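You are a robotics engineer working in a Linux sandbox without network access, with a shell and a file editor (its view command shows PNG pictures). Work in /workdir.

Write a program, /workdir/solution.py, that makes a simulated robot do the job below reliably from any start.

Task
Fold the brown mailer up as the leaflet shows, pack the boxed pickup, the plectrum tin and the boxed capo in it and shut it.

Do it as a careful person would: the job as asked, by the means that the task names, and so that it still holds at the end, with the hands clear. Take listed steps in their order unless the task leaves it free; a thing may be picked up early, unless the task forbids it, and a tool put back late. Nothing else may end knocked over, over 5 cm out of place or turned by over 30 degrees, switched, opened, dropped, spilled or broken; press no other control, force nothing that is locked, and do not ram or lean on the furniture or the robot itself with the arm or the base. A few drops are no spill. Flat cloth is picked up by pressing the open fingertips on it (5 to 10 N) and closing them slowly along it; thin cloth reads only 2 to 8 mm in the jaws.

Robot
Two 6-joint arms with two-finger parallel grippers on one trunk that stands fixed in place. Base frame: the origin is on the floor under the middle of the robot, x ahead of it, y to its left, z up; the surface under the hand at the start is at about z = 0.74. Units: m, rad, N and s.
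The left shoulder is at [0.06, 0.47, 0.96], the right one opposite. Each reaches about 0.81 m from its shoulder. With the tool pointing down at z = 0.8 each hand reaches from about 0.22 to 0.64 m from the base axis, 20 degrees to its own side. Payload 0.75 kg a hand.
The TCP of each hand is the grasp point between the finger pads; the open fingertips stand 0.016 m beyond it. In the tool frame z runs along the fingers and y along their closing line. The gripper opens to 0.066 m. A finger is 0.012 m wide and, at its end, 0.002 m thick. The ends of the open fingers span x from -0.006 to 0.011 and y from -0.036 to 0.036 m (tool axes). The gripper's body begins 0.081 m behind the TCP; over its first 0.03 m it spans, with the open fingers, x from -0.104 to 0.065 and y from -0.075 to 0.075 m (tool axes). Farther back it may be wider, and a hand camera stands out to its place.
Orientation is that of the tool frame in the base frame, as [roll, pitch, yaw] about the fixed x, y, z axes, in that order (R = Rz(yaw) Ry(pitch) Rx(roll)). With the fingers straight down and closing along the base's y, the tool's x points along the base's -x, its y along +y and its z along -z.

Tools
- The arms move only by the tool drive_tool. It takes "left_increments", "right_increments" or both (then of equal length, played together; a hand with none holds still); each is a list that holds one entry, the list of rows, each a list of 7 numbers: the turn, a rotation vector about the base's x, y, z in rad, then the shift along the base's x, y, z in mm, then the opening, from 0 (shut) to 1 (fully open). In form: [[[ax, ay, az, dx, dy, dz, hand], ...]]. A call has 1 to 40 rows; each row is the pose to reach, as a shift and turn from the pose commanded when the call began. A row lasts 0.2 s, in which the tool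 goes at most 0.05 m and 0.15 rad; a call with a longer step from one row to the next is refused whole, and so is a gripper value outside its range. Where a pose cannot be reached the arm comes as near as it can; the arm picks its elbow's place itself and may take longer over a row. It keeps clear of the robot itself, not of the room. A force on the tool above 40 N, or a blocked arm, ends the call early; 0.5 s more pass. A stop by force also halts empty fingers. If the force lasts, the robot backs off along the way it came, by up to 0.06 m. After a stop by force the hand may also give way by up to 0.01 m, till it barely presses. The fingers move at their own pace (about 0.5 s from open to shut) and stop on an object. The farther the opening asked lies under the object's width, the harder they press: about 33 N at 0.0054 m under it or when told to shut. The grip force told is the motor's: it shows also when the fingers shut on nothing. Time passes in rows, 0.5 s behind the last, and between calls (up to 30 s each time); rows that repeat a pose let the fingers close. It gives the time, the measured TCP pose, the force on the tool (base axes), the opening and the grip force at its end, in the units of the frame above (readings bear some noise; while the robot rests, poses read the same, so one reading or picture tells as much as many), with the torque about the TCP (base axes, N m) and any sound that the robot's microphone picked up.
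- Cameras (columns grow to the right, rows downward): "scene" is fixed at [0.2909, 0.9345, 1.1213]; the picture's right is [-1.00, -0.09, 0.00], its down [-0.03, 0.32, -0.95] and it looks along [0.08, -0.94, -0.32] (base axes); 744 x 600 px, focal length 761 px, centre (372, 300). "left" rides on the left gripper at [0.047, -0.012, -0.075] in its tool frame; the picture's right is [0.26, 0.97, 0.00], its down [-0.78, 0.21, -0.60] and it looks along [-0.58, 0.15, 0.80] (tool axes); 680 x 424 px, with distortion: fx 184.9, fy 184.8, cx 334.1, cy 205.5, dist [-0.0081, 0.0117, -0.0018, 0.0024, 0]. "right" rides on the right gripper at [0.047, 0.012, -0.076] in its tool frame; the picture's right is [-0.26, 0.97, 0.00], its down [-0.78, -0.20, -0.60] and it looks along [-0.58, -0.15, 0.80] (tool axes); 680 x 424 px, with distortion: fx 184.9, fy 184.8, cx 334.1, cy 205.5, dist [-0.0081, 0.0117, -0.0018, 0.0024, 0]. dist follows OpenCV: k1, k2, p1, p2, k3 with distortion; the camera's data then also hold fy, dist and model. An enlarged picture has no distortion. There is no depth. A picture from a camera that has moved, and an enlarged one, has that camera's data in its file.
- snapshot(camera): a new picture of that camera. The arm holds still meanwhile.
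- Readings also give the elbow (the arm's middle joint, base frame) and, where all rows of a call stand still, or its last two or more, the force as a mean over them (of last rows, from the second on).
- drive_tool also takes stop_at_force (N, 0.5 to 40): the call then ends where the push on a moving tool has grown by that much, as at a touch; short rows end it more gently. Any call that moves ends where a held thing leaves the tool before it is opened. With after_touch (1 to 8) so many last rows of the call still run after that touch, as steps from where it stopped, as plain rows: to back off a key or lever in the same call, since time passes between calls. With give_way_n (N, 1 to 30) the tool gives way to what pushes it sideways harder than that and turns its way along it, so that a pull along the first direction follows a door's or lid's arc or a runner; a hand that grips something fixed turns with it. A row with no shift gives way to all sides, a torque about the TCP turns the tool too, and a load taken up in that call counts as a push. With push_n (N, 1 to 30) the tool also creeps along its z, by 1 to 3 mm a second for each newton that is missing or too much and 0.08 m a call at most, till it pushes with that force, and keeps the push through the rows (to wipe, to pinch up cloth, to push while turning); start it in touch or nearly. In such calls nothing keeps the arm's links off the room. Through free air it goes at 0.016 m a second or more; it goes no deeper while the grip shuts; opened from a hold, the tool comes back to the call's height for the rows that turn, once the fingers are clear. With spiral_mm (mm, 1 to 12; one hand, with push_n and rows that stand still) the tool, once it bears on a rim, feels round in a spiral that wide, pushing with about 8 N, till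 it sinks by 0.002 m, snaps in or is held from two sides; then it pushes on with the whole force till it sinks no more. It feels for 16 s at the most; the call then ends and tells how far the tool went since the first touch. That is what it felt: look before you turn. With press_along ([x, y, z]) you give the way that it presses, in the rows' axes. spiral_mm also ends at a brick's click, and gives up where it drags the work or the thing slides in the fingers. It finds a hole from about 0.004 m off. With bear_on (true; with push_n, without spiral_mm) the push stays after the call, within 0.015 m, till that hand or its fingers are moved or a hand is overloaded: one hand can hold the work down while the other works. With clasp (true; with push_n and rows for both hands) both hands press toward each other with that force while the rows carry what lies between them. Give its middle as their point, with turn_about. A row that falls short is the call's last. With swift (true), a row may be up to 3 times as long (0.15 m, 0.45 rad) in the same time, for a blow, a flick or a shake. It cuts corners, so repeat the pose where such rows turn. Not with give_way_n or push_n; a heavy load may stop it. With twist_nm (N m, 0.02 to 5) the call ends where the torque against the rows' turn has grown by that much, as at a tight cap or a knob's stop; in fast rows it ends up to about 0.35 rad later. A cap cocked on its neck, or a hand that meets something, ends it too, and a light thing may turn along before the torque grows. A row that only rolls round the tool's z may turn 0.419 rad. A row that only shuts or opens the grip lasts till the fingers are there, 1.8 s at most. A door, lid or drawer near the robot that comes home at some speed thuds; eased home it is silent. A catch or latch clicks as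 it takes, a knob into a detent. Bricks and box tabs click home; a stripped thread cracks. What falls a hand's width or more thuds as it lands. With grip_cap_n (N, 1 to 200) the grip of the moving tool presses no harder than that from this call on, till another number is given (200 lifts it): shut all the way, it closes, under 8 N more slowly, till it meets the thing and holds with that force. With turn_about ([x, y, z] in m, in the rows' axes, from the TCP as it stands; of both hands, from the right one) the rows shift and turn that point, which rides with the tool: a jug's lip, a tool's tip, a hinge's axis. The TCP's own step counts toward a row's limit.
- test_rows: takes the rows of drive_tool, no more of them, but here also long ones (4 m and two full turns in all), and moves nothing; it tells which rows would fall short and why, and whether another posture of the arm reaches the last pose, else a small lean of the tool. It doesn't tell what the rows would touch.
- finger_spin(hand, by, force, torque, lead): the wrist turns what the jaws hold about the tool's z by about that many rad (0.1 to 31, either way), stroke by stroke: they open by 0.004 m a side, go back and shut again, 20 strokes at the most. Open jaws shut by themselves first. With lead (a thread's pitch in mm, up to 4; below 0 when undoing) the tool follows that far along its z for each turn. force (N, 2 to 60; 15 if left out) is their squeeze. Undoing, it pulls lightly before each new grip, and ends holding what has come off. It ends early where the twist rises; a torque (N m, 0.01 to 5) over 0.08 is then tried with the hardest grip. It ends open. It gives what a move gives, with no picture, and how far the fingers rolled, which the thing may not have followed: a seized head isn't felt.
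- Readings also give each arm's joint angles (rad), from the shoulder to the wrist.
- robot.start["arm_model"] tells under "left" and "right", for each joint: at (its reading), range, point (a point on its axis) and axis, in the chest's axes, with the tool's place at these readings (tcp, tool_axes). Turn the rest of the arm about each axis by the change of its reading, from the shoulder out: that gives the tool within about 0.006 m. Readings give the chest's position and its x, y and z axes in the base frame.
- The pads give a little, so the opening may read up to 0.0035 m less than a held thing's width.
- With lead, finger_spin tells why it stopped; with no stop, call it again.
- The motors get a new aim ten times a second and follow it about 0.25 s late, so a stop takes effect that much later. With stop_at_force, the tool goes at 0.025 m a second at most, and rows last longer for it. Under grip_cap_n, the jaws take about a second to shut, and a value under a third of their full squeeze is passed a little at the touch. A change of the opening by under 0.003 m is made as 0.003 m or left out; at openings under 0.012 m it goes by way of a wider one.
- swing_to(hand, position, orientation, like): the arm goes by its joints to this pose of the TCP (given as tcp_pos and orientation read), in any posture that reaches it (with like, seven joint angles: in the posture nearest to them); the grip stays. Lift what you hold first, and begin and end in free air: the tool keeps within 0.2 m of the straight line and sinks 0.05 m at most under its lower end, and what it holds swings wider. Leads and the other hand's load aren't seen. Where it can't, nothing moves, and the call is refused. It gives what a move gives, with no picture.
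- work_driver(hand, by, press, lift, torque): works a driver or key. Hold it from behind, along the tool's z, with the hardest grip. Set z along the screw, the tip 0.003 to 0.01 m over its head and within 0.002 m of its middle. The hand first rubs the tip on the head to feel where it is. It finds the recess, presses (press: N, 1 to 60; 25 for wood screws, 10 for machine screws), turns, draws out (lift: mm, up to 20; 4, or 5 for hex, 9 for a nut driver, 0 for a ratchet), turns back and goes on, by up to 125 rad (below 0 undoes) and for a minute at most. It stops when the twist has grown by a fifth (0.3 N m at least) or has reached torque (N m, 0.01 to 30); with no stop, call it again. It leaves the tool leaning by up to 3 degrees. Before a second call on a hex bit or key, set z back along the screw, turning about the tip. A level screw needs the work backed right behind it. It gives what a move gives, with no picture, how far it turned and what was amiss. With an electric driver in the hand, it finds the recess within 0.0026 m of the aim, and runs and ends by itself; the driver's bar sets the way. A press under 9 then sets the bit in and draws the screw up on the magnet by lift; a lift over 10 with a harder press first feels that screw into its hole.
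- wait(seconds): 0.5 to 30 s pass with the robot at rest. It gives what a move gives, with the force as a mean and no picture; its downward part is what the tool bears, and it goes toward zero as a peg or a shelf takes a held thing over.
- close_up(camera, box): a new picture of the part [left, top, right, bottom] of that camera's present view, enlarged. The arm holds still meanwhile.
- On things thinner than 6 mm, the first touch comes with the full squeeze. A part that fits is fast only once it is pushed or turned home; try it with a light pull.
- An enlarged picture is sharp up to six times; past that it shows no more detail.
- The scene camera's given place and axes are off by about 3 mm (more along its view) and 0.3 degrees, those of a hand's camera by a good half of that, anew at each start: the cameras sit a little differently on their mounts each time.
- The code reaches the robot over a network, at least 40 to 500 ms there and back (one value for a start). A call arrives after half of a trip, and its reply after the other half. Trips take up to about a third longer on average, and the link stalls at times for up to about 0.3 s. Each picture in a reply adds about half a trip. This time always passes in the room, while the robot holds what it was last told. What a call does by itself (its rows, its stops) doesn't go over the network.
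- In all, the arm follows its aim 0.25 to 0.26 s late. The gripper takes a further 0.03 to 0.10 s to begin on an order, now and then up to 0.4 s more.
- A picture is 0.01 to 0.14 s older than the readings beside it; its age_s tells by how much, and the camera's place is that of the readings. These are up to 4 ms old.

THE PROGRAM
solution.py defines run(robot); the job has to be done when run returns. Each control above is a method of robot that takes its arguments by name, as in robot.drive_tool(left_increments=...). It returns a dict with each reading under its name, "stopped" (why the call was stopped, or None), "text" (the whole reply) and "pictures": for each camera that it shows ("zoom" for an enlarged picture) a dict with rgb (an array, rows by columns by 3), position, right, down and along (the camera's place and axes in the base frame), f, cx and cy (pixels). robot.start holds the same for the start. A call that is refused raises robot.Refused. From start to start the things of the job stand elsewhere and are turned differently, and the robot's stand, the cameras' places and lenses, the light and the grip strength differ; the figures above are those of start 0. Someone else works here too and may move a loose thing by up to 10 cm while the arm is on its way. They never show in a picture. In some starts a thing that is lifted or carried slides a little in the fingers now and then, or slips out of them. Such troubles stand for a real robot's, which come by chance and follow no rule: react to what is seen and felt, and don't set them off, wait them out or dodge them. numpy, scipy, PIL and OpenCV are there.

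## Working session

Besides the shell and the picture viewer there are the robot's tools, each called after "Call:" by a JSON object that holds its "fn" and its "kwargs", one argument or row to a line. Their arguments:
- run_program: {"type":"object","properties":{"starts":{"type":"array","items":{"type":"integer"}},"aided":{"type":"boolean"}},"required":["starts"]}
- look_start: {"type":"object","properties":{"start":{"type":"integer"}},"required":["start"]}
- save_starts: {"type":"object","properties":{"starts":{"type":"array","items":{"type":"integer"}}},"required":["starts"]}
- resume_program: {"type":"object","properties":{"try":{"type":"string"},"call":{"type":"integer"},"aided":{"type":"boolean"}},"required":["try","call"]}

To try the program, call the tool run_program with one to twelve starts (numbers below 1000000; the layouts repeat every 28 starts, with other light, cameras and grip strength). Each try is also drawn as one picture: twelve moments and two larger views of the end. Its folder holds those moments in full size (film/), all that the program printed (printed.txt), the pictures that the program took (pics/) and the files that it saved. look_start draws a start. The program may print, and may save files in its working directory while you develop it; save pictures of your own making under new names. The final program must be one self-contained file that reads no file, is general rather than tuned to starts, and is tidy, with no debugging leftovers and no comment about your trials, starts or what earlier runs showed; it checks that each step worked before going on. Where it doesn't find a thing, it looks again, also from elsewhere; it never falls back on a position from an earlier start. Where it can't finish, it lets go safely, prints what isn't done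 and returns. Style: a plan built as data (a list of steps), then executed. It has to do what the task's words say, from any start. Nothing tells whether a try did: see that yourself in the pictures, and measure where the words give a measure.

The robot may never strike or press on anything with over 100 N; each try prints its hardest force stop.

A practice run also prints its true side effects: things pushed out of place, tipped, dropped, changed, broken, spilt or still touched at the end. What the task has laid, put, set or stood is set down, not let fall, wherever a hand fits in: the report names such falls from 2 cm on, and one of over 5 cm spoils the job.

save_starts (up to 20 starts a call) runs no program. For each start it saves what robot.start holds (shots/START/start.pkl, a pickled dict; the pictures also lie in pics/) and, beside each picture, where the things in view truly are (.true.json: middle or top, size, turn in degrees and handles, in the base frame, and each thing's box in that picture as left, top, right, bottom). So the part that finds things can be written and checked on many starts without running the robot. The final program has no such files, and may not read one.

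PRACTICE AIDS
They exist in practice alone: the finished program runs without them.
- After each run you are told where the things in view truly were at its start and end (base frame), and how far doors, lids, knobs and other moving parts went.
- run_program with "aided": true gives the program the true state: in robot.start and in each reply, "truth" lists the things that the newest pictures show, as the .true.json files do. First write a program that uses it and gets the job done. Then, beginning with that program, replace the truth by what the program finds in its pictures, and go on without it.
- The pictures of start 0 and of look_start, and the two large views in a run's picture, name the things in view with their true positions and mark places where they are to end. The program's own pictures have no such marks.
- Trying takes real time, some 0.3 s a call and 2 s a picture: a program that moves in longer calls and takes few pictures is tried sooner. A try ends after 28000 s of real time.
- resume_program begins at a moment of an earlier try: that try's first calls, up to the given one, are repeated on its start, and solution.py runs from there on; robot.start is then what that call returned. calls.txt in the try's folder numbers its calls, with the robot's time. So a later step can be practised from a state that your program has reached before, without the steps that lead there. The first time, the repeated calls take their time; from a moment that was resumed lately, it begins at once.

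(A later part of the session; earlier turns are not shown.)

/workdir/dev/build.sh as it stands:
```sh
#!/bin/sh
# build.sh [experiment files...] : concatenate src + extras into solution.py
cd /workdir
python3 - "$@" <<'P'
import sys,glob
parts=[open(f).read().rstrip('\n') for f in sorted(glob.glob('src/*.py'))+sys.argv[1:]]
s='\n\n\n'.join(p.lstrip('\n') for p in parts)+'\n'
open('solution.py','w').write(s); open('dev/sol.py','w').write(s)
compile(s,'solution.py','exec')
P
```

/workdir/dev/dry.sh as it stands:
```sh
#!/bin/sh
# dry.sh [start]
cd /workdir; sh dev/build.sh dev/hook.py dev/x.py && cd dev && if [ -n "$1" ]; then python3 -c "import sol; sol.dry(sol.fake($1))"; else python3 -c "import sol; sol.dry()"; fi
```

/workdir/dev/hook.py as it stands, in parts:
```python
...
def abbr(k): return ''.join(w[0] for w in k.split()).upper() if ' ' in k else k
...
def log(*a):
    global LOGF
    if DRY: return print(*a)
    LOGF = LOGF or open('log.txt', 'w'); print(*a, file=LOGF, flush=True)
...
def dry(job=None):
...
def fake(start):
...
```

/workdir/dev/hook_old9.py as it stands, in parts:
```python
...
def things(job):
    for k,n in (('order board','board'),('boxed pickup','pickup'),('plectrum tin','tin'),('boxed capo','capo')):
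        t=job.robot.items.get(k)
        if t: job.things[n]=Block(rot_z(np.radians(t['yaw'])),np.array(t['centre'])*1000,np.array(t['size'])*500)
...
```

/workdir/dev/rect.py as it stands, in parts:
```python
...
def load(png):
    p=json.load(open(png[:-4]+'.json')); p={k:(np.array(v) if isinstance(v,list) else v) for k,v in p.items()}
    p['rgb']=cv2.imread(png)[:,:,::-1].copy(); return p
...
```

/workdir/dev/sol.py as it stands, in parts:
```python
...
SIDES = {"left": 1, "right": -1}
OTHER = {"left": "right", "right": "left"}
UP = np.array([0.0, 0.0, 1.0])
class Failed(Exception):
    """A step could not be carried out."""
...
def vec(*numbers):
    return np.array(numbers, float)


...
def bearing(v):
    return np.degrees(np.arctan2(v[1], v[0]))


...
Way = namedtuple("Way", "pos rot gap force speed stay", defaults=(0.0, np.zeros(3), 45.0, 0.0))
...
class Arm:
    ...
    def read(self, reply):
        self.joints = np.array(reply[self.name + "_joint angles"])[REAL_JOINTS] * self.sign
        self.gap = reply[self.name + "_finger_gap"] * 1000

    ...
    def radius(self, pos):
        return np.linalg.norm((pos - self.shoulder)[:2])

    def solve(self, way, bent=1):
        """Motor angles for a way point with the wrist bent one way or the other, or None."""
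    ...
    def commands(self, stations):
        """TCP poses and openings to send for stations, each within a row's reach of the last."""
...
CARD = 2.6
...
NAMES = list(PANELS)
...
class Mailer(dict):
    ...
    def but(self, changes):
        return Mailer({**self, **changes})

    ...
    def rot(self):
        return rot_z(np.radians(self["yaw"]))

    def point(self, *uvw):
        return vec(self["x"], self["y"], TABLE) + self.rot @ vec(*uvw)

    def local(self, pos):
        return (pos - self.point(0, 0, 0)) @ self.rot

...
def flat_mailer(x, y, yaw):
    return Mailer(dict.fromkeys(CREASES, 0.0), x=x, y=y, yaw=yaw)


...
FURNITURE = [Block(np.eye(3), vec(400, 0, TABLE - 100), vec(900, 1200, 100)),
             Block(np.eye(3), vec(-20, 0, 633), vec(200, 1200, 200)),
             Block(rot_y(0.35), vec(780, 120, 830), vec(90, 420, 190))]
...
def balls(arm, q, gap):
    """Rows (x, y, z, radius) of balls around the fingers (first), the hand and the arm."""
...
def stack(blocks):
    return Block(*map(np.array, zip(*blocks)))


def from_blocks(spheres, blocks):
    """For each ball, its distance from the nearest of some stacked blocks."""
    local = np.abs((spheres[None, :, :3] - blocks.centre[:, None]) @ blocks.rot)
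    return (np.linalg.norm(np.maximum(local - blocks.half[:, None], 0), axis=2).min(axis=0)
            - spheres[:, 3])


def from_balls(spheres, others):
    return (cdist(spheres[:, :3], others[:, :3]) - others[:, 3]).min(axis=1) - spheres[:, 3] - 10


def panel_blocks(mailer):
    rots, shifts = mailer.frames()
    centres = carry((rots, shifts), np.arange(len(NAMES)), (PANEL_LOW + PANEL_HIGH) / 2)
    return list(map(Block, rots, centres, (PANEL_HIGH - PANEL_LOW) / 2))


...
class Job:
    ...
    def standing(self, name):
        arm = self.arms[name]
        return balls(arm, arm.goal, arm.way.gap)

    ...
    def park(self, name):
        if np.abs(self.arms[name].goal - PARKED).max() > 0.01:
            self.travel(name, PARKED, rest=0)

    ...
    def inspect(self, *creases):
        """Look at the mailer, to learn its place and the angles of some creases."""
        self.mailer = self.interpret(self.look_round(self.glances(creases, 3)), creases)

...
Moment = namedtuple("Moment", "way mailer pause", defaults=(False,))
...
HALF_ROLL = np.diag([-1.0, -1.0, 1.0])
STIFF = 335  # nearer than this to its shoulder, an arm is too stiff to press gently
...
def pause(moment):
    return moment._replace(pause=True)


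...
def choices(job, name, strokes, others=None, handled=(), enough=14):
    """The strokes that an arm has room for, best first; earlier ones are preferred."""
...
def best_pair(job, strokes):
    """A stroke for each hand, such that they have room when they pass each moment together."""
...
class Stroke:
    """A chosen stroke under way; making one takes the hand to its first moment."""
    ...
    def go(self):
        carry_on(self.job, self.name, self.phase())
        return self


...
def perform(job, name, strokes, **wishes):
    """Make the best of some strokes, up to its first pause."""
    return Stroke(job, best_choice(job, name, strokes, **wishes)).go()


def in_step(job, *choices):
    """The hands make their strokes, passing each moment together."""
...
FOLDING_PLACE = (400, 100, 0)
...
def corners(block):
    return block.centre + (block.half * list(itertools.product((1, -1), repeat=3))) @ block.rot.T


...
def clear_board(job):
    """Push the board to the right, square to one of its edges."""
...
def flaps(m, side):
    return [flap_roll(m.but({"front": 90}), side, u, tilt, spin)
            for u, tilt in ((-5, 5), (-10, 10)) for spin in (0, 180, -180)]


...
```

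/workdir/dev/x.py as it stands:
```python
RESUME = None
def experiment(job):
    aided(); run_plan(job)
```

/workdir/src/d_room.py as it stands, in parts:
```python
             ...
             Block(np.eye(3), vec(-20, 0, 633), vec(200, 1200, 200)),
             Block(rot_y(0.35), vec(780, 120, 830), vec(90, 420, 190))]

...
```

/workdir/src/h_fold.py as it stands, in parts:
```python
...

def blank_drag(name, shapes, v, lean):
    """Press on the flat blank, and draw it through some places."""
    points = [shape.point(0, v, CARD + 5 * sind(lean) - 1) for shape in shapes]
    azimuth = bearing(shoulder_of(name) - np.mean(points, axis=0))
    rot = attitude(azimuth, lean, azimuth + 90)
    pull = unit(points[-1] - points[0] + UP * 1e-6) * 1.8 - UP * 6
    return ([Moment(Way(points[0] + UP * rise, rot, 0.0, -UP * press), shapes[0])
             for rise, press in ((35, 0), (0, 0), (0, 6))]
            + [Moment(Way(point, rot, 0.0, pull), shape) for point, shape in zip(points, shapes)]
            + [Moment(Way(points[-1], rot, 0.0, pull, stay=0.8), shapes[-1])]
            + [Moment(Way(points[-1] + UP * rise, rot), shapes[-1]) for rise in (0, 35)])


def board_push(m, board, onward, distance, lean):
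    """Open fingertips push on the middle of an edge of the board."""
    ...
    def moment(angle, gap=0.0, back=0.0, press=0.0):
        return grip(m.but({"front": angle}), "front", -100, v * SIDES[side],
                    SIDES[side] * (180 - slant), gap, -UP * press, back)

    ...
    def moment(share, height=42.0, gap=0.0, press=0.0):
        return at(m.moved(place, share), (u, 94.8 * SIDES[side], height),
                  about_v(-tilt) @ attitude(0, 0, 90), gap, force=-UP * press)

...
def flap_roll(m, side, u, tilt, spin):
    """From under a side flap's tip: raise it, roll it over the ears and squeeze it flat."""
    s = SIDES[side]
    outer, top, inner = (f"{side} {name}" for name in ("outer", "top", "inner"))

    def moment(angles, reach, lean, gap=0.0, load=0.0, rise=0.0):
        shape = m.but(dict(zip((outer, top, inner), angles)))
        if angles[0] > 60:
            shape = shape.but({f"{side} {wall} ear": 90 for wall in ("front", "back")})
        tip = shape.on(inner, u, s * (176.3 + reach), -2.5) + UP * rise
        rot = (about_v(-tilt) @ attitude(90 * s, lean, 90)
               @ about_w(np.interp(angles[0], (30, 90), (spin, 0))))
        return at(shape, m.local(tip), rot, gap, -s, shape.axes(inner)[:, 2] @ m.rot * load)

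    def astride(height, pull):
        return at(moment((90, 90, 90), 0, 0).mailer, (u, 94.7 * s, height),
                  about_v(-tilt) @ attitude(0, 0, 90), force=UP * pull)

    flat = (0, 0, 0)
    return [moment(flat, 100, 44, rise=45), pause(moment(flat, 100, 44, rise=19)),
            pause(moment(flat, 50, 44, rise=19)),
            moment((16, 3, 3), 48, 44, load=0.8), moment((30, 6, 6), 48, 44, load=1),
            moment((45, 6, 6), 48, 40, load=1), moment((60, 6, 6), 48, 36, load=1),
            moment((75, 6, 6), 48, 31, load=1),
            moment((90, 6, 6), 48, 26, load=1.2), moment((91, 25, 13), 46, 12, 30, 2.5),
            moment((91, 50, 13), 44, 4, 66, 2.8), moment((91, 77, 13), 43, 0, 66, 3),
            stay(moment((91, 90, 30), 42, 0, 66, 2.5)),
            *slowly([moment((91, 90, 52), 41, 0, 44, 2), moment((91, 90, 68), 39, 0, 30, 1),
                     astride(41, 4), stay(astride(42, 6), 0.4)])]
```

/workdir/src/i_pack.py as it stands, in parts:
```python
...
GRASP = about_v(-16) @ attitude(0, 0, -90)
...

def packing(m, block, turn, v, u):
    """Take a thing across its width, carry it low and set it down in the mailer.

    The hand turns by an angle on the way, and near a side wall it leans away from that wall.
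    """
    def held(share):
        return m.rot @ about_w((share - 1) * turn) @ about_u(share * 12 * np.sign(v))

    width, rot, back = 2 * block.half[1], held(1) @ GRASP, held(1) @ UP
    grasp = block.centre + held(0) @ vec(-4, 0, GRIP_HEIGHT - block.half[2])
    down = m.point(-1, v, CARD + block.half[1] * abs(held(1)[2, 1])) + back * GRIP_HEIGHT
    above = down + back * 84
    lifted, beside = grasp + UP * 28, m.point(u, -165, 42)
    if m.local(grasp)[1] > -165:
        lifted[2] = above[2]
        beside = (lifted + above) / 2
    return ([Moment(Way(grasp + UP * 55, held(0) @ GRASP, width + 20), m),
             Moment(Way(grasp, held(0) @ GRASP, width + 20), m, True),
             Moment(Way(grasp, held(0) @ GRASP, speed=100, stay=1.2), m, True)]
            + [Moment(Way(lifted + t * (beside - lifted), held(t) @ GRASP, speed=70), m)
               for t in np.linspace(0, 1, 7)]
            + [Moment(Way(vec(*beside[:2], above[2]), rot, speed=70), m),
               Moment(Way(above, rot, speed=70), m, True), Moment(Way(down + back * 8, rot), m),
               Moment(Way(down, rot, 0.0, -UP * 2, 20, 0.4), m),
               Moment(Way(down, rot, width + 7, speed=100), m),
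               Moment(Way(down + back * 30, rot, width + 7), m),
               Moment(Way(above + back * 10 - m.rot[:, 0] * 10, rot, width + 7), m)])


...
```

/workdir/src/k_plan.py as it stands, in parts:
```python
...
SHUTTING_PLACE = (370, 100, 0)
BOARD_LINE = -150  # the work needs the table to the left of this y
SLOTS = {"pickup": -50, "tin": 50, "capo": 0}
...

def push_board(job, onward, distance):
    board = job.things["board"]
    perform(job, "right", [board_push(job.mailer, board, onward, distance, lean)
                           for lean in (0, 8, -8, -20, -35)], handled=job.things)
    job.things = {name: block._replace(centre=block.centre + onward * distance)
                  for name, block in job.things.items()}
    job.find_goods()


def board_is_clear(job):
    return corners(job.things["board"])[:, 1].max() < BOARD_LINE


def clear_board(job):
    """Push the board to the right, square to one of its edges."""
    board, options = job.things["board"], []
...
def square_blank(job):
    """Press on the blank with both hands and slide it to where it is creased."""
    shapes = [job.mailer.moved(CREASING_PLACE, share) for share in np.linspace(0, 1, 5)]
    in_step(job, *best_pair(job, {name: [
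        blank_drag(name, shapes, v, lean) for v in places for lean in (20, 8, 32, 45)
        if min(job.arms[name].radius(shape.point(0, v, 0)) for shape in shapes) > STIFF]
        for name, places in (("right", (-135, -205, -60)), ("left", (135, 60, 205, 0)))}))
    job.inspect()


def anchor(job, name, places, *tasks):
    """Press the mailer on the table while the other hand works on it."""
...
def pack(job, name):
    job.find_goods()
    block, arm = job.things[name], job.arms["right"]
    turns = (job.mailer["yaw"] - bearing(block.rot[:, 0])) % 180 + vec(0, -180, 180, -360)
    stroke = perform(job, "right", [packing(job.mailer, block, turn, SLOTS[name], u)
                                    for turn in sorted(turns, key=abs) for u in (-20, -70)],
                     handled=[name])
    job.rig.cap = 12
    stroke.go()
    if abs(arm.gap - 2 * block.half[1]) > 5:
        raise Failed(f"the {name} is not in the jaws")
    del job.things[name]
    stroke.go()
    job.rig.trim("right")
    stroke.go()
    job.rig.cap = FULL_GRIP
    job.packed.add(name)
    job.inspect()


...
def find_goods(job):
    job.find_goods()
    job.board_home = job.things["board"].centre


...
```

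```bash
cd /workdir; cat >> dev/hook.py <<'E'
def why(job, name, strokes, handled=(), others=None, n=12):
    "for each option the worst moment"
    arm = job.arms[name]; around = FURNITURE[1:] + [b for k, b in job.things.items() if k not in handled]; others = job.standing(OTHER[name]) if others is None else others
    for k, stroke in enumerate(list(strokes)[:n]):
        out = []
        for roll in (np.eye(3), HALF_ROLL):
            worst = (99, ''); last = None
            for i, (way, mailer, _) in enumerate(stroke):
                q = arm.solve(way._replace(rot=way.rot @ roll), 1)
                if q is None: worst = (-999, 'unreach@%d' % i); break
                if last is not None and np.abs(q - last).max() > 1.3: worst = (-999, 'jump@%d j%d' % (i, np.abs(q - last).argmax())); break
                last = q; sp = balls(arm, q, way.gap); B = FURNITURE[:1] + panel_blocks(mailer)
                a = [(from_blocks(sp, stack([b])).min() + 5, 'around%d#%d@%d' % (j, from_blocks(sp, stack([b])).argmin(), i)) for j, b in enumerate(around)]
                a += [(from_blocks(sp[18:], stack([b])).min() + 5, '%s#%d@%d' % (abbr((['table'] + NAMES)[j]), from_blocks(sp[18:], stack([b])).argmin() + 18, i)) for j, b in enumerate(B)]
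                a += [(from_balls(sp, others).min(), 'other@%d' % i), (120 * min((q - arm.limits[0]).min(), (arm.limits[1] - q).min()), 'limit@%d' % i), (72 * (q[2] - arm.crook - .13), 'elbow@%d' % i), (72 * (abs(q[4]) - .2), 'wrist@%d' % i)]
                worst = min(worst, *a)
            out.append('%.0f %s' % worst)
        log('     opt', k, ' | '.join(out))
_bc = best_choice
def best_choice(job, name, strokes, **w):
    try: return _bc(job, name, strokes, **w)
    except Failed:
        if not getattr(job, 'told', 0): why(job, name, strokes, w.get('handled', ())); job.told = 1
        raise
E
sh dev/dry.sh 22 2>&1 | tail -18 | cut -c1-150
```

```text
    0 right 13 at [-10. -95.  42.] lean 25 az 180 close -90 q345 [-0.5  1.  -1.8]
    0 left 12 at [ -5. 226.  18.] lean 44 az 95 close 85 q345 [-1.4  0.7  1. ]
== roll the left side wall over t=1265
     opt 0 -999 unreach@5 | -12 RW#24@8
     opt 1 -999 unreach@5 | -8 lid#24@13
     opt 2 -25 RW#24@6 | -8 lid#24@13
     opt 3 -18 around1#24@1 | -8 lid#24@13
     opt 4 -999 jump@8 j5 | -999 jump@4 j5
     opt 5 -999 jump@8 j5 | -999 jump@4 j5
     opt 6 -8 RW#18@8 | -999 unreach@6
     opt 7 -31 RW#24@7 | -999 unreach@6
pack the pickup: no room for the right hand
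pack the pickup: no room for the right hand
pack the pickup: no room for the right hand
pack the pickup: no room for the right hand
== FAILED pack the pickup t=1401
* pack the pickup x4 FAILED
cpu 14 s, robot 1401 s
```

```bash
cd /workdir; python3 - <<'E'
s=open('src/i_pack.py').read()
s=s.replace('def packing(m, block, turn, v, u):','def packing(m, block, v, turn, via):')
s=s.replace('''    lifted, beside = grasp + UP * 28, m.point(u, -165, 42)
    if m.local(grasp)[1] > -165:
        lifted[2] = above[2]
        beside = (lifted + above) / 2
''','''    lifted, turned, beside = grasp + UP * 28, m.point(*via, 42), m.point(-20, -150, 42)
    if m.local(grasp)[1] > -140:
        lifted[2] = turned[2] = beside[2] = above[2]
''')
s=s.replace('''            + [Moment(Way(lifted + t * (beside - lifted), held(t) @ GRASP, speed=70), m)
               for t in np.linspace(0, 1, 7)]
            + [Moment(Way(vec(*beside[:2], above[2]), rot, speed=70), m),
''','''            + [Moment(Way(lifted + t * (turned - lifted), held(t) @ GRASP, speed=70), m)
               for t in np.linspace(0, 1, 9)]
            + [Moment(Way(beside, rot, speed=70), m),
               Moment(Way(vec(*beside[:2], above[2]), rot, speed=70), m),
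''')
s=s.replace("The hand turns by an angle on the way, and near a side wall it leans away from that wall.","The hand turns by an angle on its way to a place (via), and near a side wall it leans inwards.")
open('src/i_pack.py','w').write(s)
s=open('src/k_plan.py').read()
s=s.replace('''[packing(job.mailer, block, turn, SLOTS[name], u)
                                    for turn in sorted(turns, key=abs) for u in (-20, -70)],
''','''[packing(job.mailer, block, SLOTS[name], turn, via)
                                    for turn in sorted(turns, key=abs)
                                    for via in ((-20, -180), (-20, -250), (-70, -220))],
''')
open('src/k_plan.py','w').write(s)
E
sh dev/dry.sh 22 2>&1 | tail -22 | cut -c1-150
```

```text
== roll the left side wall over t=1265
    0 right 6 at [ 199. -333.   13.] lean 16 az -146 close -56 q345 [0.2 0.7 2.6]
== pack the pickup t=1343
     opt 0 -999 unreach@0 | -8 lid#24@16
     opt 1 -999 unreach@0 | -8 lid#24@16
     opt 2 -999 unreach@0 | -8 lid#24@16
     opt 3 -10 RW#18@8 | -999 unreach@0
     opt 4 -4 RW#24@6 | -999 unreach@0
     opt 5 -23 RW#24@6 | -999 unreach@0
     opt 6 -999 jump@11 j5 | -999 unreach@0
     opt 7 -999 jump@11 j5 | -999 unreach@0
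     opt 8 -999 jump@11 j5 | -999 unreach@0
     opt 9 -999 unreach@0 | -999 jump@8 j5
     opt 10 -999 unreach@0 | -999 jump@8 j5
     opt 11 -999 unreach@0 | -999 unreach@8
pack the tin: no room for the right hand
pack the tin: no room for the right hand
pack the tin: no room for the right hand
pack the tin: no room for the right hand
== FAILED pack the tin t=1471
* pack the tin x4 FAILED
cpu 15 s, robot 1471 s
```

```bash
cd /workdir; python3 - <<'E'
s=open('src/k_plan.py').read()
s=s.replace("((-20, -180), (-20, -250), (-70, -220))","((-20, -180), (-20, -250), (20, -310))")
open('src/k_plan.py','w').write(s)
E
sh dev/dry.sh 22 2>&1 | tail -22 | cut -c1-150
```

```text
== roll the left side wall over t=1265
    0 right 6 at [ 199. -333.   13.] lean 16 az -146 close -56 q345 [0.2 0.7 2.6]
== pack the pickup t=1343
     opt 0 -999 unreach@0 | -8 lid#24@16
     opt 1 -999 unreach@0 | -8 lid#24@16
     opt 2 -999 unreach@0 | -8 lid#24@16
     opt 3 -10 RW#18@8 | -999 unreach@0
     opt 4 -4 RW#24@6 | -999 unreach@0
     opt 5 -999 unreach@11 | -999 unreach@0
     opt 6 -999 jump@11 j5 | -999 unreach@0
     opt 7 -999 jump@11 j5 | -999 unreach@0
     opt 8 -999 unreach@11 | -999 unreach@0
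     opt 9 -999 unreach@0 | -999 jump@8 j5
     opt 10 -999 unreach@0 | -999 jump@8 j5
     opt 11 -999 unreach@0 | -999 jump@8 j5
pack the tin: no room for the right hand
pack the tin: no room for the right hand
pack the tin: no room for the right hand
pack the tin: no room for the right hand
== FAILED pack the tin t=1471
* pack the tin x4 FAILED
cpu 15 s, robot 1471 s
```

```bash
cd /workdir; python3 - <<'E'
s=open('src/k_plan.py').read()
s=s.replace("((-20, -180), (-20, -250), (20, -310))","((-20, -180), (-20, -250), (140, -280))")
open('src/k_plan.py','w').write(s)
E
sh dev/dry.sh 22 2>&1 | tail -22 | cut -c1-150
```

```text
== roll the left side wall over t=1265
    0 right 6 at [ 199. -333.   13.] lean 16 az -146 close -56 q345 [0.2 0.7 2.6]
== pack the pickup t=1343
     opt 0 -999 unreach@0 | -8 lid#24@16
     opt 1 -999 unreach@0 | -8 lid#24@16
     opt 2 -999 unreach@0 | -8 lid#24@16
     opt 3 -10 RW#18@8 | -999 unreach@0
     opt 4 -4 RW#24@6 | -999 unreach@0
     opt 5 -999 unreach@11 | -999 unreach@0
     opt 6 -999 jump@11 j5 | -999 unreach@0
     opt 7 -999 jump@11 j5 | -999 unreach@0
     opt 8 -999 unreach@11 | -999 unreach@0
     opt 9 -999 unreach@0 | -999 jump@8 j5
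     opt 10 -999 unreach@0 | -999 jump@8 j5
     opt 11 -999 unreach@0 | -999 jump@8 j5
pack the tin: no room for the right hand
pack the tin: no room for the right hand
pack the tin: no room for the right hand
pack the tin: no room for the right hand
== FAILED pack the tin t=1471
* pack the tin x4 FAILED
cpu 15 s, robot 1471 s
```

```bash
cd /workdir; python3 - <<'E'
s=open('src/i_pack.py').read()
s=s.replace('''            + [Moment(Way(lifted + t * (turned - lifted), held(t) @ GRASP, speed=70), m)
               for t in np.linspace(0, 1, 9)]
            + [Moment(Way(beside, rot, speed=70), m),
               Moment(Way(vec(*beside[:2], above[2]), rot, speed=70), m),
''','''            + [Moment(Way(pos, held(share) @ GRASP, speed=70), m) for pos, share in zip(
                [*np.linspace(lifted, turned, 7), *np.linspace(turned, beside, 4)[1:]],
                np.linspace(0, 1, 10) * vec(*[1.1] * 7, 1.07, 1.03, 1))]
            + [Moment(Way(vec(*beside[:2], above[2]), rot, speed=70), m),
'''.replace("np.linspace(0, 1, 10) * vec(*[1.1] * 7, 1.07, 1.03, 1)","[*np.linspace(0, 0.75, 7), 0.85, 0.95, 1]"))
s=s.replace("The hand turns by an angle on its way to a place (via), and near a side wall it leans inwards.","The hand turns by an angle on its way, and near a side wall it leans inwards.")
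s=s.replace("turned","midway")
open('src/i_pack.py','w').write(s)
E
sh dev/dry.sh 22 2>&1 | tail -22 | cut -c1-150
```

```text
== roll the left side wall over t=1265
    0 right -1 at [ 199. -333.   13.] lean 16 az -146 close -56 q345 [0.2 0.7 2.6]
== pack the pickup t=1342
     opt 0 -999 unreach@0 | -8 lid#24@16
     opt 1 -999 unreach@0 | -8 lid#24@16
     opt 2 -999 unreach@0 | -8 lid#24@16
     opt 3 -27 RW#24@6 | -999 unreach@0
     opt 4 -27 RW#24@6 | -999 unreach@0
     opt 5 -1 RW#24@8 | -999 unreach@0
     opt 6 -999 jump@11 j5 | -999 unreach@0
     opt 7 -999 jump@11 j5 | -999 unreach@0
     opt 8 -999 jump@11 j5 | -999 unreach@0
     opt 9 -999 unreach@0 | -999 unreach@8
     opt 10 -999 unreach@0 | -999 jump@8 j5
     opt 11 -999 unreach@0 | -999 jump@8 j5
pack the tin: no room for the right hand
pack the tin: no room for the right hand
pack the tin: no room for the right hand
pack the tin: no room for the right hand
== FAILED pack the tin t=1470
* pack the tin x4 FAILED
cpu 14 s, robot 1470 s
```

```bash
cd /workdir; python3 - <<'E'
s=open('src/k_plan.py').read()
a=s.index('    stroke = perform(job, "right", [packing('); b=s.index('    job.rig.cap = 12')
s=s[:a]+'''    vias = sorted(itertools.product((-30, 80, 170, 230), (-190, -260, -330)),
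                  key=lambda via: np.linalg.norm(job.mailer.point(*via, 0) - block.centre))
    stroke = perform(job, "right", [packing(job.mailer, block, SLOTS[name], turn, via)
                                    for turn in sorted(turns, key=abs)[:3] for via in vias],
                     handled=[name, "board"])
'''+s[b:]
open('src/k_plan.py','w').write(s)
s=open('src/i_pack.py').read()
s=s.replace("[*np.linspace(0, 0.75, 7), 0.85, 0.95, 1]","[*np.linspace(0, 0.85, 7), 0.9, 0.95, 1]")
open('src/i_pack.py','w').write(s)
E
sh dev/dry.sh 22 2>&1 | tail -22 | cut -c1-150
```

```text
    0 right 13 at [-10. -95.  42.] lean 25 az 180 close -90 q345 [-0.5  1.  -1.8]
    0 left 12 at [ -5. 226.  18.] lean 44 az 95 close 85 q345 [-1.4  0.7  1. ]
== roll the left side wall over t=1265
     opt 0 -999 unreach@6 | -8 lid#24@16
     opt 1 -999 unreach@6 | -8 lid#24@16
     opt 2 -999 unreach@6 | -8 lid#24@16
     opt 3 -999 unreach@6 | -18 RW#21@10
     opt 4 -999 unreach@6 | -8 lid#24@16
     opt 5 -999 unreach@5 | -15 RW#24@11
     opt 6 -999 unreach@5 | -18 RW#23@11
     opt 7 -999 unreach@5 | -27 RW#25@10
     opt 8 -999 unreach@5 | -17 RW#24@11
     opt 9 -999 unreach@6 | -8 lid#24@16
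     opt 10 -999 unreach@5 | -8 lid#24@16
     opt 11 -999 unreach@5 | -8 lid#24@16
pack the pickup: no room for the right hand
pack the pickup: no room for the right hand
pack the pickup: no room for the right hand
pack the pickup: no room for the right hand
== FAILED pack the pickup t=1401
* pack the pickup x4 FAILED
cpu 14 s, robot 1401 s
```

```bash
cd /workdir; python3 - <<'E'
import json,numpy as np
for s in range(28):
    T={t['name']:t for c in ('scene','left','right') for t in json.load(open(f'shots/{s}/pics/000_{c}.true.json'))['things']}
    if s==0: print([k for k in T if not k.startswith('brown')])
    o=[]
    for k in T:
        if k.startswith('brown') or k in('boxed pickup','plectrum tin','boxed capo'): continue
        t=T[k]; o.append('%s %s y%.0f'%(k[:7],np.round(np.array(t['centre'])*1000).astype(int).tolist(),t['yaw'])+(str(t['size']) if s==0 else ''))
    print(s,*o)
E
```

```text
['boxed pickup', 'plectrum tin', 'boxed capo', 'order board']
0 order b [322, -189, 744] y-73[0.13, 0.24, 0.008]
1 order b [354, -284, 744] y-48
2
3 order b [377, -195, 744] y-109
4 order b [362, -234, 744] y-89
5 order b [426, -236, 744] y-99
6 order b [421, -134, 744] y76
7
8
9 order b [390, -242, 744] y155
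10 order b [416, -152, 744] y60
11 order b [481, -188, 744] y54
12 order b [467, -209, 744] y-70
13 order b [348, -289, 744] y-32
14 order b [312, -144, 744] y111
15 order b [411, -179, 744] y-156
16
17 order b [358, -315, 744] y-54
18 order b [332, -205, 744] y-1
19 order b [430, -199, 744] y-101
20
21 order b [346, -140, 744] y-169
22 order b [434, -135, 744] y-149
23 order b [414, -229, 744] y127
24 order b [354, -299, 744] y99
25 order b [315, -288, 744] y139
26 order b [327, -339, 744] y-133
27 order b [358, -144, 744] y-103
```

View /workdir/dev/r.png

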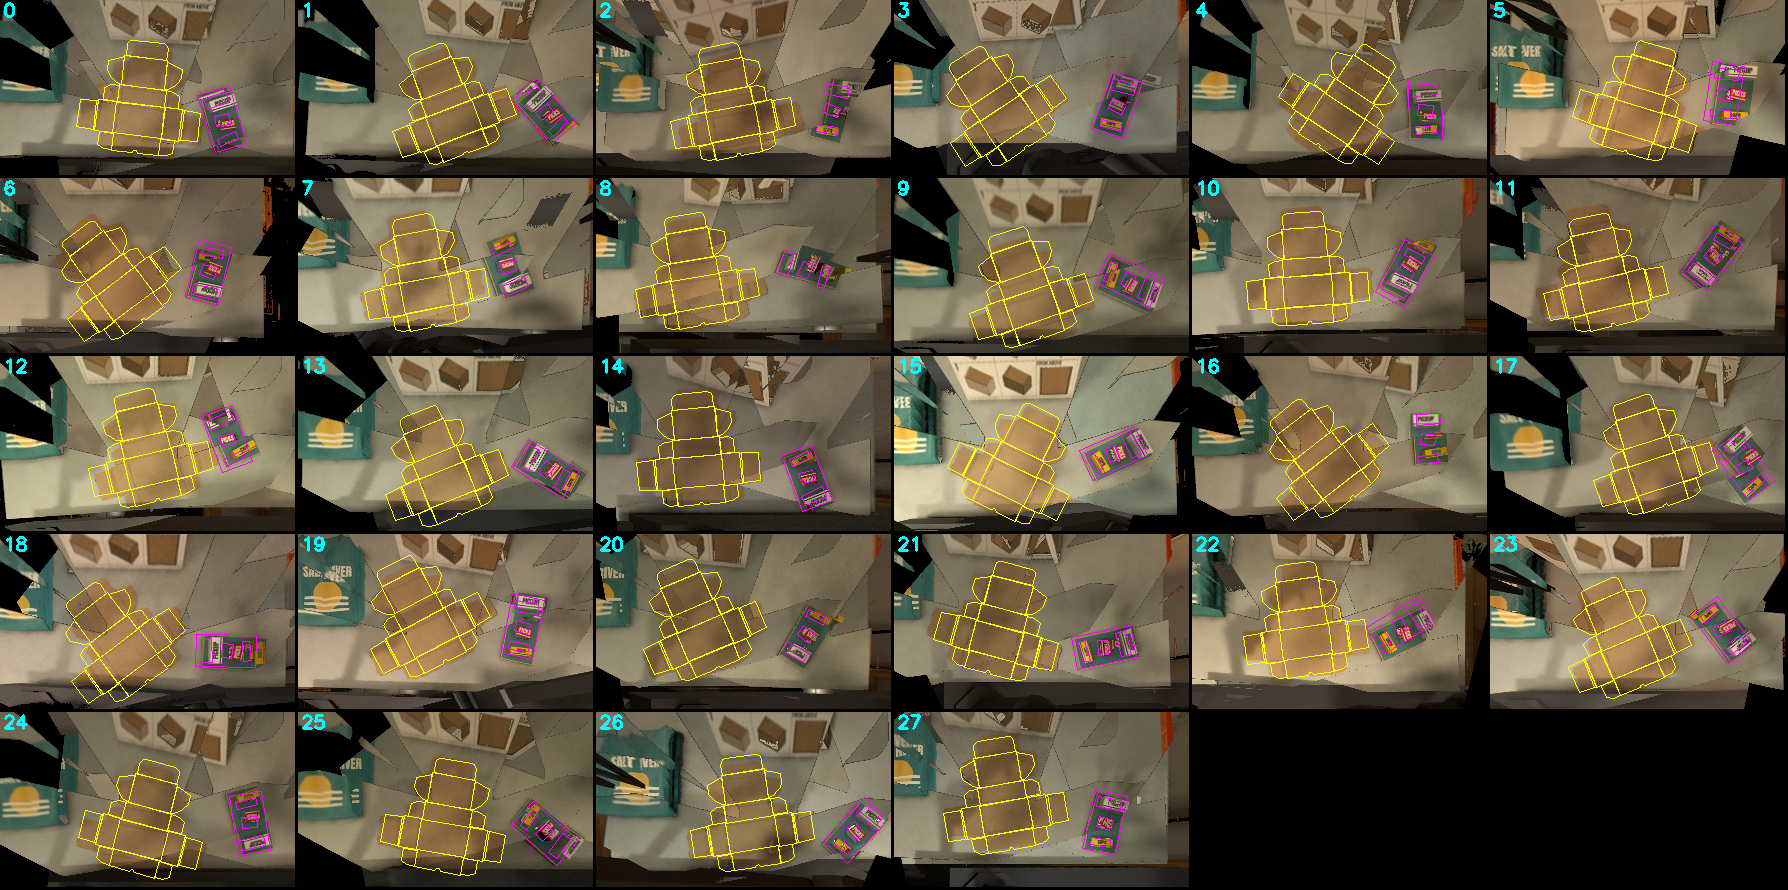

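```bash
cd /workdir; sed -i 's/vec(780, 120, 830), vec(90, 420, 190)/vec(780, 150, 830), vec(90, 380, 190)/' src/d_room.py; sed -i 's/sorted(turns, key=abs)\[:3\]/sorted(turns, key=abs)/' src/k_plan.py
sh dev/dry.sh 22 2>&1 | tail -26 | cut -c1-150
```

```text
== roll the right side wall over t=1077
    0 right 13 at [-10. -95.  42.] lean 25 az 180 close -90 q345 [-0.5  1.  -1.8]
    0 left 12 at [ -5. 226.  18.] lean 44 az 95 close 85 q345 [-1.4  0.7  1. ]
== roll the left side wall over t=1265
    0 right 3 at [ 199. -333.   13.] lean 16 az -146 close -56 q345 [0.2 0.7 2.6]
== pack the pickup t=1344
    0 right 4 at [ 164. -258.   14.] lean 16 az 25 close 115 q345 [-0.   1.6 -0.1]
== pack the tin t=1415
    0 right 9 at [ 123. -190.   13.] lean 16 az 36 close 126 q345 [-0.   1.6 -0.1]
== pack the capo t=1479
    0 left 15 at [-10.  95.  42.] lean 25 az 180 close 90 q345 [ 0.5  0.9 -1.4]
    0 right 15 at [ 81. -56. 222.] lean 65 az -88 close 0 q345 [1.3 0.9 1.5]
== bend the tuck flap t=1597
    0 left 4 at [ 74. 119. 139.] lean 35 az 83 close 0 q345 [-0.7  1.2  1.6]
    0 right 10 at [  74. -119.  139.] lean 45 az -85 close 180 q345 [ 0.9  0.9 -1.4]
== bend the wings t=1658
    0 left 15 at [ 71. 101. 139.] lean 60 az 87 close 180 q345 [-1.2  1.2 -1. ]
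    0 right 14 at [  71. -101.  139.] lean 70 az -88 close 0 q345 [1.6 1.  1. ]
== turn the wings in t=1732
    0 right 15 at [ 69. -68.   7.] lean 42 az -80 close 100 q345 [0.8 0.9 0.1]
    0 left 14 at [-22. -55. 140.] lean 19 az 53 close 0 q345 [-0.5  1.6  0.7]
== shut the lid t=1813
    0 right 15 at [ 227. -506.    4.] lean 0 az 0 close 31 q345 [0.  1.2 1.1]
== put the board back t=1827
DONE x=368 y=244 yaw=8
cpu 15 s, robot 1827 s
```

```bash
cd /workdir; cat > dev/all.sh <<'E'
#!/bin/sh
cd /workdir; sh dev/build.sh dev/hook.py dev/x.py; cd dev
one() { python3 -c "import sol; sol.dry(sol.fake($1))" > /tmp/dry_$1.txt 2>&1; }
for s in ${@:-$(seq 0 27)}; do echo $s; done | xargs -P 2 -I{} sh -c 'python3 -c "import sol; sol.dry(sol.fake({}))" > /tmp/dry_{}.txt 2>&1'
for s in ${@:-$(seq 0 27)}; do echo "$s: $(grep -E '^    0 (left|right)' /tmp/dry_$s.txt | awk '{printf "%s ", $3}') $(grep -E '^\*|no room|no free|cannot|Error' /tmp/dry_$s.txt | uniq | head -2 | tr '\n' ' ') $(tail -1 /tmp/dry_$s.txt)"; done
E
sh dev/all.sh
```

```text
0: 15 13 15 15 14 15 15 15 15 10 12 7 14 15 14 14 14 6 15 -0 13 12 5 7 7 15 15 4 10 15 14 15 14 15   cpu 17 s, robot 1834 s
1: 15 15 15 14 15 15 15 15 10 12 7 14 15 14 14 14  fold the front wall up and its right ear in: no room for the left hand to hold the mailer * fold the front wall up and its right ear in x4 FAILED  cpu 12 s, robot 952 s
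2: 14 15 15 14 15 15 15 15 10 12 7 14 15 14 14 14 14 15 8 13 12 1 3 9 15 15 4 10 15 14 15 14   cpu 16 s, robot 1796 s
3: 15 13 0 15 14 15 15 15 15 10 12 7 14 15 14 14 14 13 15 7 13 12 2 1 9 15 15 4 10 15 14 15 14 15   cpu 16 s, robot 1838 s
4: 13 13 15 14 15 11 15 15 10 12 7 14 15 14 14 14 15 15 10 13 12 5 4 15 15 15 4 10 15 14 15 14   cpu 15 s, robot 1804 s
5: 13 15 15 14 15 9 15 15 10 12 7 14 15 14 14 14 15 15 9 13 12 2 -6 9 15 15 4 10 15 14 15 14   cpu 15 s, robot 1836 s
6: 15 15 4 15 14 15 9 15 15 10 12 7 14 15 14 14 14 14 15 8 13 12 11 -5 2 15 15 4 10 15 14 15 14 15   cpu 17 s, robot 1845 s
7: 15 14 15 15 14 15 15 15 15 10 12 7 14 15 14 14 14 9 15 3 13 12 14 -1 8 15 15 4 10 15 14 15 14 15   cpu 17 s, robot 1873 s
8:  push the board aside: no room for the right hand * push the board aside x4 FAILED  cpu 2 s, robot 124 s
9: 15 15 4 15 14 15 14 15 15 10 12 6 14 15 14 14 14 11 15 5 13 12 8 6 14 15 15 4 10 15 14 15 14 14   cpu 17 s, robot 1841 s
10: 15 15 13 15 14 15 15 15 15 10 12 7 14 15 14 14 14 15 15 13 13 12 7 -9 3 15 15 4 10 15 14 15 14 15   cpu 17 s, robot 1830 s
11: 15 15 4 15 14 15 9 15 15 10 12 7 14 15 14 14 14 10 15 4 13 12 -8 -5 11 15 15 4 10 15 14 15 14 15   cpu 17 s, robot 1834 s
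12: 15 13 15 15 14 15 15 15 15 10 12 6 14 15 14 14 14 13 15 7 13 12 12 -1 15 15 15 4 10 15 14 15 14 15   cpu 16 s, robot 1849 s
13: 10 15 15 14 15 9 15 15 10 12 7 14 15 14 14 14 7 15 1 13 12 14 6 8 15 15 4 10 15 14 15 14   cpu 17 s, robot 1807 s
14: 15  lay the blank square: no room for both hands * lay the blank square x4 FAILED  cpu 2 s, robot 169 s
15: 15  lay the blank square: no room for both hands * lay the blank square x4 FAILED  cpu 2 s, robot 155 s
16: 15 15 15 14 15 15 15 15 10 12 7 14 15 14 14 14 11 15 6 13 12 12 -5 6 15 15 4 10 15 14 15 14   cpu 17 s, robot 1847 s
17: 13 15 15 14 15 15 15 15 10 12 7 14 15 14 14 14 9 15 3 13 12 6 6 8 15 15 4 10 15 14 15 14   cpu 16 s, robot 1829 s
18: 15 15 4 15 14 15 9 15 15 10 12 7 14 15 14 14 14 14 15 9 13 12 -0 -0 11 15 15 4 10 15 14 15 14 15   cpu 16 s, robot 1845 s
19: 15 15 4 15 14 15 9 15 15 10 12 6 14 15 14 14 14 14 15 8 13 12 7 -5 11 15 15 4 10 15 14 15 14 15   cpu 17 s, robot 1848 s
20: 15  lay the blank square: no room for both hands * lay the blank square x4 FAILED  cpu 2 s, robot 166 s
21: 15 14 4 15 14 15 9 15 15 10 12 7 14 15 14 14 14  fold the front wall up and its right ear in: no room for the left hand to hold the mailer * fold the front wall up and its right ear in x4 FAILED  cpu 13 s, robot 973 s
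22: 15 13 4 15 14 15 15 15 15 10 10 4 14 15 14 14 14 15 15 14 13 12 3 4 9 15 15 4 10 15 14 15 14 15   cpu 17 s, robot 1827 s
23: 15 15 15 15 14 15 15 15 15 10 11 6 14 15 14 14 14 10 15 4 13 12 15 7 6 15 15 4 10 15 14 15 14 15   cpu 17 s, robot 1823 s
24: 4 4 15 14 15 15 15 15 10 12 7 14 15 14 14 14 15 15 12 13 12 15 7 7 15 15 4 10 15 14 15 14   cpu 16 s, robot 1815 s
25: 12 15 15 14 15 9 15 15 10 12 7 14 15 14 14 14 13 15 7 13 12 8 7 15 15 15 4 10 15 14 15 14   cpu 17 s, robot 1832 s
26: 13 15 15 14 15 15 15 15 10 12 7 14 15 14 14 14 15 15 14 13 12 11 3 11 15 15 4 10 15 14 15 14   cpu 17 s, robot 1800 s
27: 15 14 4 15 14 15 15 15 15 10 12 7 14 15 14 14 14 9 15 3 13 12 2 4 4 15 15 4 10 15 14 15 14 15   cpu 17 s, robot 1853 s
```

```bash
cd /workdir; grep -A14 -m1 'opt 0' /tmp/dry_8.txt | head -8; python3 - <<'E'
import sys; sys.path.insert(0,'dev')
import sol; from sol import *
for s in (0,1,2,8,14,15,20,21):
    j=fake(s); a=j.arms['left']; print(s, a.shoulder.round(), j.arms['right'].shoulder.round(), round(a.upper), round(a.fore), round(a.hand), np.round(j.mailer.place), j.things['board'].centre.round(), round(bearing(j.things['board'].rot[:,0])))
E
grep -B3 -A3 'right ear in' /tmp/dry_0.txt | cut -c1-120;  grep -B3 -A3 'right ear in' /tmp/dry_2.txt | cut -c1-120
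```

```text
     opt 0 -999 unreach@0 | -999 unreach@0
     opt 1 -999 unreach@1 | -999 unreach@0
     opt 2 -999 unreach@0 | -999 unreach@0
     opt 3 -999 unreach@0 | -999 unreach@0
     opt 4 -999 unreach@0 | -999 unreach@0
push the board aside: no room for the right hand
push the board aside: no room for the right hand
push the board aside: no room for the right hand
0 [ 60. 470. 960.] [  60. -470.  960.] 306 300 200 [319. 145.  -7.] [ 322. -189.  744.] -73
1 [ 60. 470. 960.] [  60. -470.  960.] 306 300 200 [308.  75.  21.] [ 354. -284.  744.] -48
2 [ 60. 470. 960.] [  60. -470.  960.] 306 300 200 [307. 152.  11.] [ 359. -243.  744.] -104
8 [ 60. 470. 960.] [  60. -470.  960.] 306 300 200 [341. 294.  10.] [ 430. -136.  744.] -20
14 [ 60. 470. 960.] [  60. -470.  960.] 306 300 200 [338. 289.   5.] [ 312. -144.  744.] 111
15 [ 60. 470. 960.] [  60. -470.  960.] 306 300 200 [299. 243. -26.] [ 411. -179.  744.] -156
20 [ 60. 470. 960.] [  60. -470.  960.] 306 300 200 [383. 263.  23.] [ 397. -139.  744.] 58
21 [ 60. 470. 960.] [  60. -470.  960.] 306 300 200 [370. 291. -15.] [ 346. -140.  744.] -169
== fold the front wall up and its left ear in t=813
    0 left 6 at [-62.  30.  40.] lean 35 az 90 close 180 q345 [-1.   0.6 -1.3]
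    0 right 15 at [ -81. -137.   41.] lean 12 az -135 close 135 q345 [-0.1  0.7  0.3]
== fold the front wall up and its right ear in t=956
    0 right -0 at [ -10. -226.   18.] lean 45 az -100 close 100 q345 [ 1.6  0.6 -1. ]
== roll the right side wall over t=1089
    0 right 13 at [-10. -95.  42.] lean 25 az 180 close -90 q345 [-0.5  1.  -1.8]
== fold the front wall up and its left ear in t=796
    0 left 14 at [-62.  30.  40.] lean 35 az 90 close 180 q345 [-1.   0.6 -1.3]
    0 right 15 at [ -81. -137.   41.] lean 12 az -135 close 135 q345 [-0.1  0.7  0.3]
== fold the front wall up and its right ear in t=941
    0 right 8 at [ -10. -226.   18.] lean 45 az -100 close 100 q345 [ 1.6  0.6 -1.1]
== roll the right side wall over t=1073
    0 right 13 at [-10. -95.  42.] lean 25 az 180 close -90 q345 [-0.5  1.  -1.8]
```

```bash
cd /workdir/dev; cat > t8.py <<'E'
import sol
from sol import *
sol.DRY=True
for s in (1,21,0):
    job=fake(s)
    b=job.things['board']; ymax=corners(b)[:,1].max()
    if s!=1:
        def play(stations, rest=1, **o):
            for n,p in stations.items(): job.arms[n].commands(p); job.arms[n].joints = job.arms[n].goal
        job.rig.play=play; job.find_goods=lambda:None; job.confirm=lambda n:None
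        clear_board(job); job.park('right')
    job.mailer=flat_mailer(*FOLDING_PLACE).but({'front':90,'back':85,**{f'{s} {k}':81 for s in SIDES for k in('front ear','back ear')}})
    print(s,list(job.things),corners(job.things['board'])[:,1].max(),[b.centre.round() for b in job.things.values()])
    why(job,'right',flaps(job.mailer,'right'))
E
python3 t8.py | cut -c1-250
```

```text
1 ['pickup', 'tin', 'capo', 'board'] -155.3999135809064 [array([ 411., -232.,  758.]), array([ 351., -287.,  756.]), array([ 293., -340.,  756.]), array([ 354., -284.,  744.])]
     opt 0 -31 RW#24@14 | -999 unreach@6
     opt 1 -31 RW#24@14 | -3 around2#10@1
     opt 2 -999 jump@5 j5 | -999 jump@8 j5
     opt 3 -13 RW#24@14 | -999 unreach@6
     opt 4 -13 RW#24@14 | -3 around2#10@1
     opt 5 -999 jump@5 j5 | -999 jump@8 j5
    0 right 15 at [  33. -309.    4.] lean 0 az 0 close -154 q345 [ 0.   1.2 -0.7]
21 ['pickup', 'tin', 'capo', 'board'] -161.99999999999997 [array([ 391., -369.,  758.]), array([ 375., -288.,  756.]), array([ 360., -212.,  756.]), array([ 376., -292.,  744.])]
     opt 0 -31 RW#24@14 | -999 unreach@6
     opt 1 -31 RW#24@14 | -1 around4#10@1
     opt 2 -999 jump@5 j5 | -999 jump@8 j5
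     opt 3 -13 RW#24@14 | -999 unreach@6
     opt 4 -13 RW#24@14 | -1 around4#10@1
     opt 5 -999 jump@5 j5 | -999 jump@8 j5
    0 right 15 at [  15. -266.    4.] lean 0 az 0 close -156 q345 [ 0.   0.9 -0.9]
0 ['pickup', 'tin', 'capo', 'board'] -162.0 [array([ 418., -236.,  758.]), array([ 340., -260.,  756.]), array([ 265., -282.,  756.]), array([ 343., -259.,  744.])]
     opt 0 -31 RW#24@14 | -999 unreach@6
     opt 1 -31 RW#24@14 | 0 around2#10@1
     opt 2 -999 jump@5 j5 | -999 jump@8 j5
     opt 3 -13 RW#24@14 | -999 unreach@6
     opt 4 -13 RW#24@14 | 1 around2#12@1
     opt 5 -999 jump@5 j5 | -999 jump@8 j5
```

```bash
cd /workdir; python3 - <<'E'
s=open('src/k_plan.py').read()
a=s.index('def push_board'); b=s.index('def board_is_clear')
s=s[:a]+'''def push_board(job, onward, distance):
    """Push the board with the right hand; where that cannot reach, the left one starts it off."""
    for name, distance in (("right", distance), ("left", min(distance, 70))):
        options = choices(job, name, [board_push(job.mailer, job.things["board"], onward, distance,
                                                 lean) for lean in (0, 8, -8, -20, -35)],
                          handled=job.things)
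        if options:
            Stroke(job, options[0]).go()
            job.things = {key: block._replace(centre=block.centre + onward * distance)
                          for key, block in job.things.items()}
            return job.find_goods()
    raise Failed("the board is out of reach")


'''+s[b:]
s=s.replace("BOARD_LINE = -150","BOARD_LINE = -156")
a=s.index('    in_step(job, *best_pair(job, {name: [\n        blank_drag'); b=s.index('    job.inspect()\n\n\ndef anchor')
s=s[:a]+'''    places = {"right": [(0, -135), (0, -205), (0, -60)],
              "left": [(0, 135), (0, 60), (0, 205), (190, 40), (0, 0)]}
    in_step(job, *best_pair(job, {name: [
        blank_drag(name, shapes, u, v, lean) for u, v in places[name] for lean in (20, 8, 32, 45)
        if min(job.arms[name].radius(shape.point(u, v, 0)) for shape in shapes) > STIFF]
        for name in SIDES}))
'''+s[b:]
open('src/k_plan.py','w').write(s)
s=open('src/h_fold.py').read()
s=s.replace("def blank_drag(name, shapes, v, lean)","def blank_drag(name, shapes, u, v, lean)").replace("shape.point(0, v, CARD + 5","shape.point(u, v, CARD + 5")
s=s.replace("moment(flat, 100, 44, rise=45), pause(moment(flat, 100, 44, rise=19))","moment(flat, 91, 44, rise=45), pause(moment(flat, 91, 44, rise=19))")
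open('src/h_fold.py','w').write(s)
E
sh dev/all.sh 0 1 8 14 15 20 21 3; for s in 8 14 15 20 21; do grep -B2 'lay the blank' /tmp/dry_$s.txt; done
```

```text
0: 15 13 15 15 14 15 15 15 15 10 12 7 14 15 14 14 14 10 15 4 13 12 5 7 7 15 15 4 10 15 14 15 14 15   cpu 16 s, robot 1832 s
1: 15 15 15 15 14 15 15 15 15 10 12 7 14 15 14 14 14 9 15 3 13 12 5 6 8 15 15 4 10 15 14 15 14   cpu 16 s, robot 1831 s
8:  * push the board aside x4 FAILED  cpu 2 s, robot 124 s
14: 15 15 4 15 14 15 15 15 15 10 12 7 14 15 14 14 14 14 15 8 13 12 15 7 5 15 15 4 10 15 14 15 14 14   cpu 16 s, robot 1863 s
15: 15  lay the blank square: no room for both hands * lay the blank square x4 FAILED  cpu 2 s, robot 156 s
20: 15  lay the blank square: no room for both hands * lay the blank square x4 FAILED  cpu 2 s, robot 166 s
21: 15 14 4 15 14 15 13 15 15 10 12 7 14 15 14 14 14 11 15 5 13 12 11 6 10 15 15 4 10 15 14 15 14 15   cpu 16 s, robot 1831 s
3: 15 15 0 15 14 15 15 15 15 10 12 7 14 15 14 14 14 14 15 8 13 12 2 3 8 15 15 4 10 15 14 15 14 15   cpu 17 s, robot 1878 s
    0 left 15 at [190.  40.   2.] lean 8 az 148 close 58 q345 [-0.   0.8  0.2]
    0 right 4 at [   0. -205.    3.] lean 20 az -126 close 144 q345 [-0.   0.9  0.1]
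== lay the blank square t=84
    0 right 15 at [ 189. -249.    4.] lean 0 az 0 close -130 q345 [ 0.   1.1 -1. ]
== push the board aside t=15
lay the blank square: no room for both hands
lay the blank square: no room for both hands
lay the blank square: no room for both hands
lay the blank square: no room for both hands
== FAILED lay the blank square t=156
* lay the blank square x4 FAILED
    0 right 15 at [ -86. -335.    4.] lean 0 az 0 close 125 q345 [ 0.   1.3 -0.2]
== push the board aside t=16
lay the blank square: no room for both hands
lay the blank square: no room for both hands
lay the blank square: no room for both hands
lay the blank square: no room for both hands
== FAILED lay the blank square t=166
* lay the blank square x4 FAILED
    0 left 14 at [-0. 60.  2.] lean 8 az 158 close 68 q345 [-0.1  0.5  0.4]
    0 right 4 at [   0. -205.    3.] lean 20 az -104 close 166 q345 [-0.   0.8  0.1]
== lay the blank square t=82
```

```bash
cd /workdir/dev; cat > t8.py <<'E'
import sol
from sol import *
sol.DRY=True
job=fake(8); b=job.things['board']; print(b, list(job.things))
for on in (-b.rot[:,1],b.rot[:,0]):
  for n,d in (('right',170),('left',70)):
    print(on,n); why(job,n,[board_push(job.mailer,b,on,d,l) for l in (0,8,15,-20,-35,-45)],handled=job.things)
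E
python3 t8.py | cut -c1-250
```

```text
Block(rot=array([[ 0.9,  0.3,  0. ],
       [-0.3,  0.9,  0. ],
       [ 0. ,  0. ,  1. ]]), centre=array([ 429.7, -135.7,  744. ]), half=array([ 65., 120.,   4.])) ['pickup', 'tin', 'capo', 'board']
[-0.3 -0.9 -0. ] right
     opt 0 -999 unreach@0 | -999 unreach@0
     opt 1 -999 unreach@1 | -999 unreach@0
     opt 2 13 limit@1 | 9 limit@1
     opt 3 -999 unreach@0 | -999 unreach@0
     opt 4 -999 unreach@0 | -999 unreach@0
     opt 5 -999 unreach@0 | -999 unreach@0
[-0.3 -0.9 -0. ] left
     opt 0 -999 unreach@0 | -999 unreach@0
     opt 1 -999 unreach@0 | -999 unreach@0
     opt 2 -999 unreach@0 | -999 unreach@0
     opt 3 -999 unreach@0 | -999 unreach@0
     opt 4 -999 unreach@1 | -999 unreach@1
     opt 5 -999 unreach@1 | -999 unreach@1
[ 0.9 -0.3  0. ] right
     opt 0 24 limit@4 | 26 limit@4
     opt 1 14 limit@4 | 17 limit@4
     opt 2 1 limit@4 | 5 limit@4
     opt 3 38 limit@4 | 15 around0#24@1
     opt 4 40 limit@4 | -3 around0#24@1
     opt 5 24 table#22@4 | -10 around0#24@0
[ 0.9 -0.3  0. ] left
     opt 0 -999 unreach@0 | -999 unreach@0
     opt 1 -999 unreach@0 | -999 unreach@0
     opt 2 -999 unreach@0 | -999 unreach@0
     opt 3 -999 unreach@1 | -999 unreach@1
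     opt 4 -999 unreach@4 | -999 unreach@4
     opt 5 -999 unreach@4 | -999 unreach@4
```

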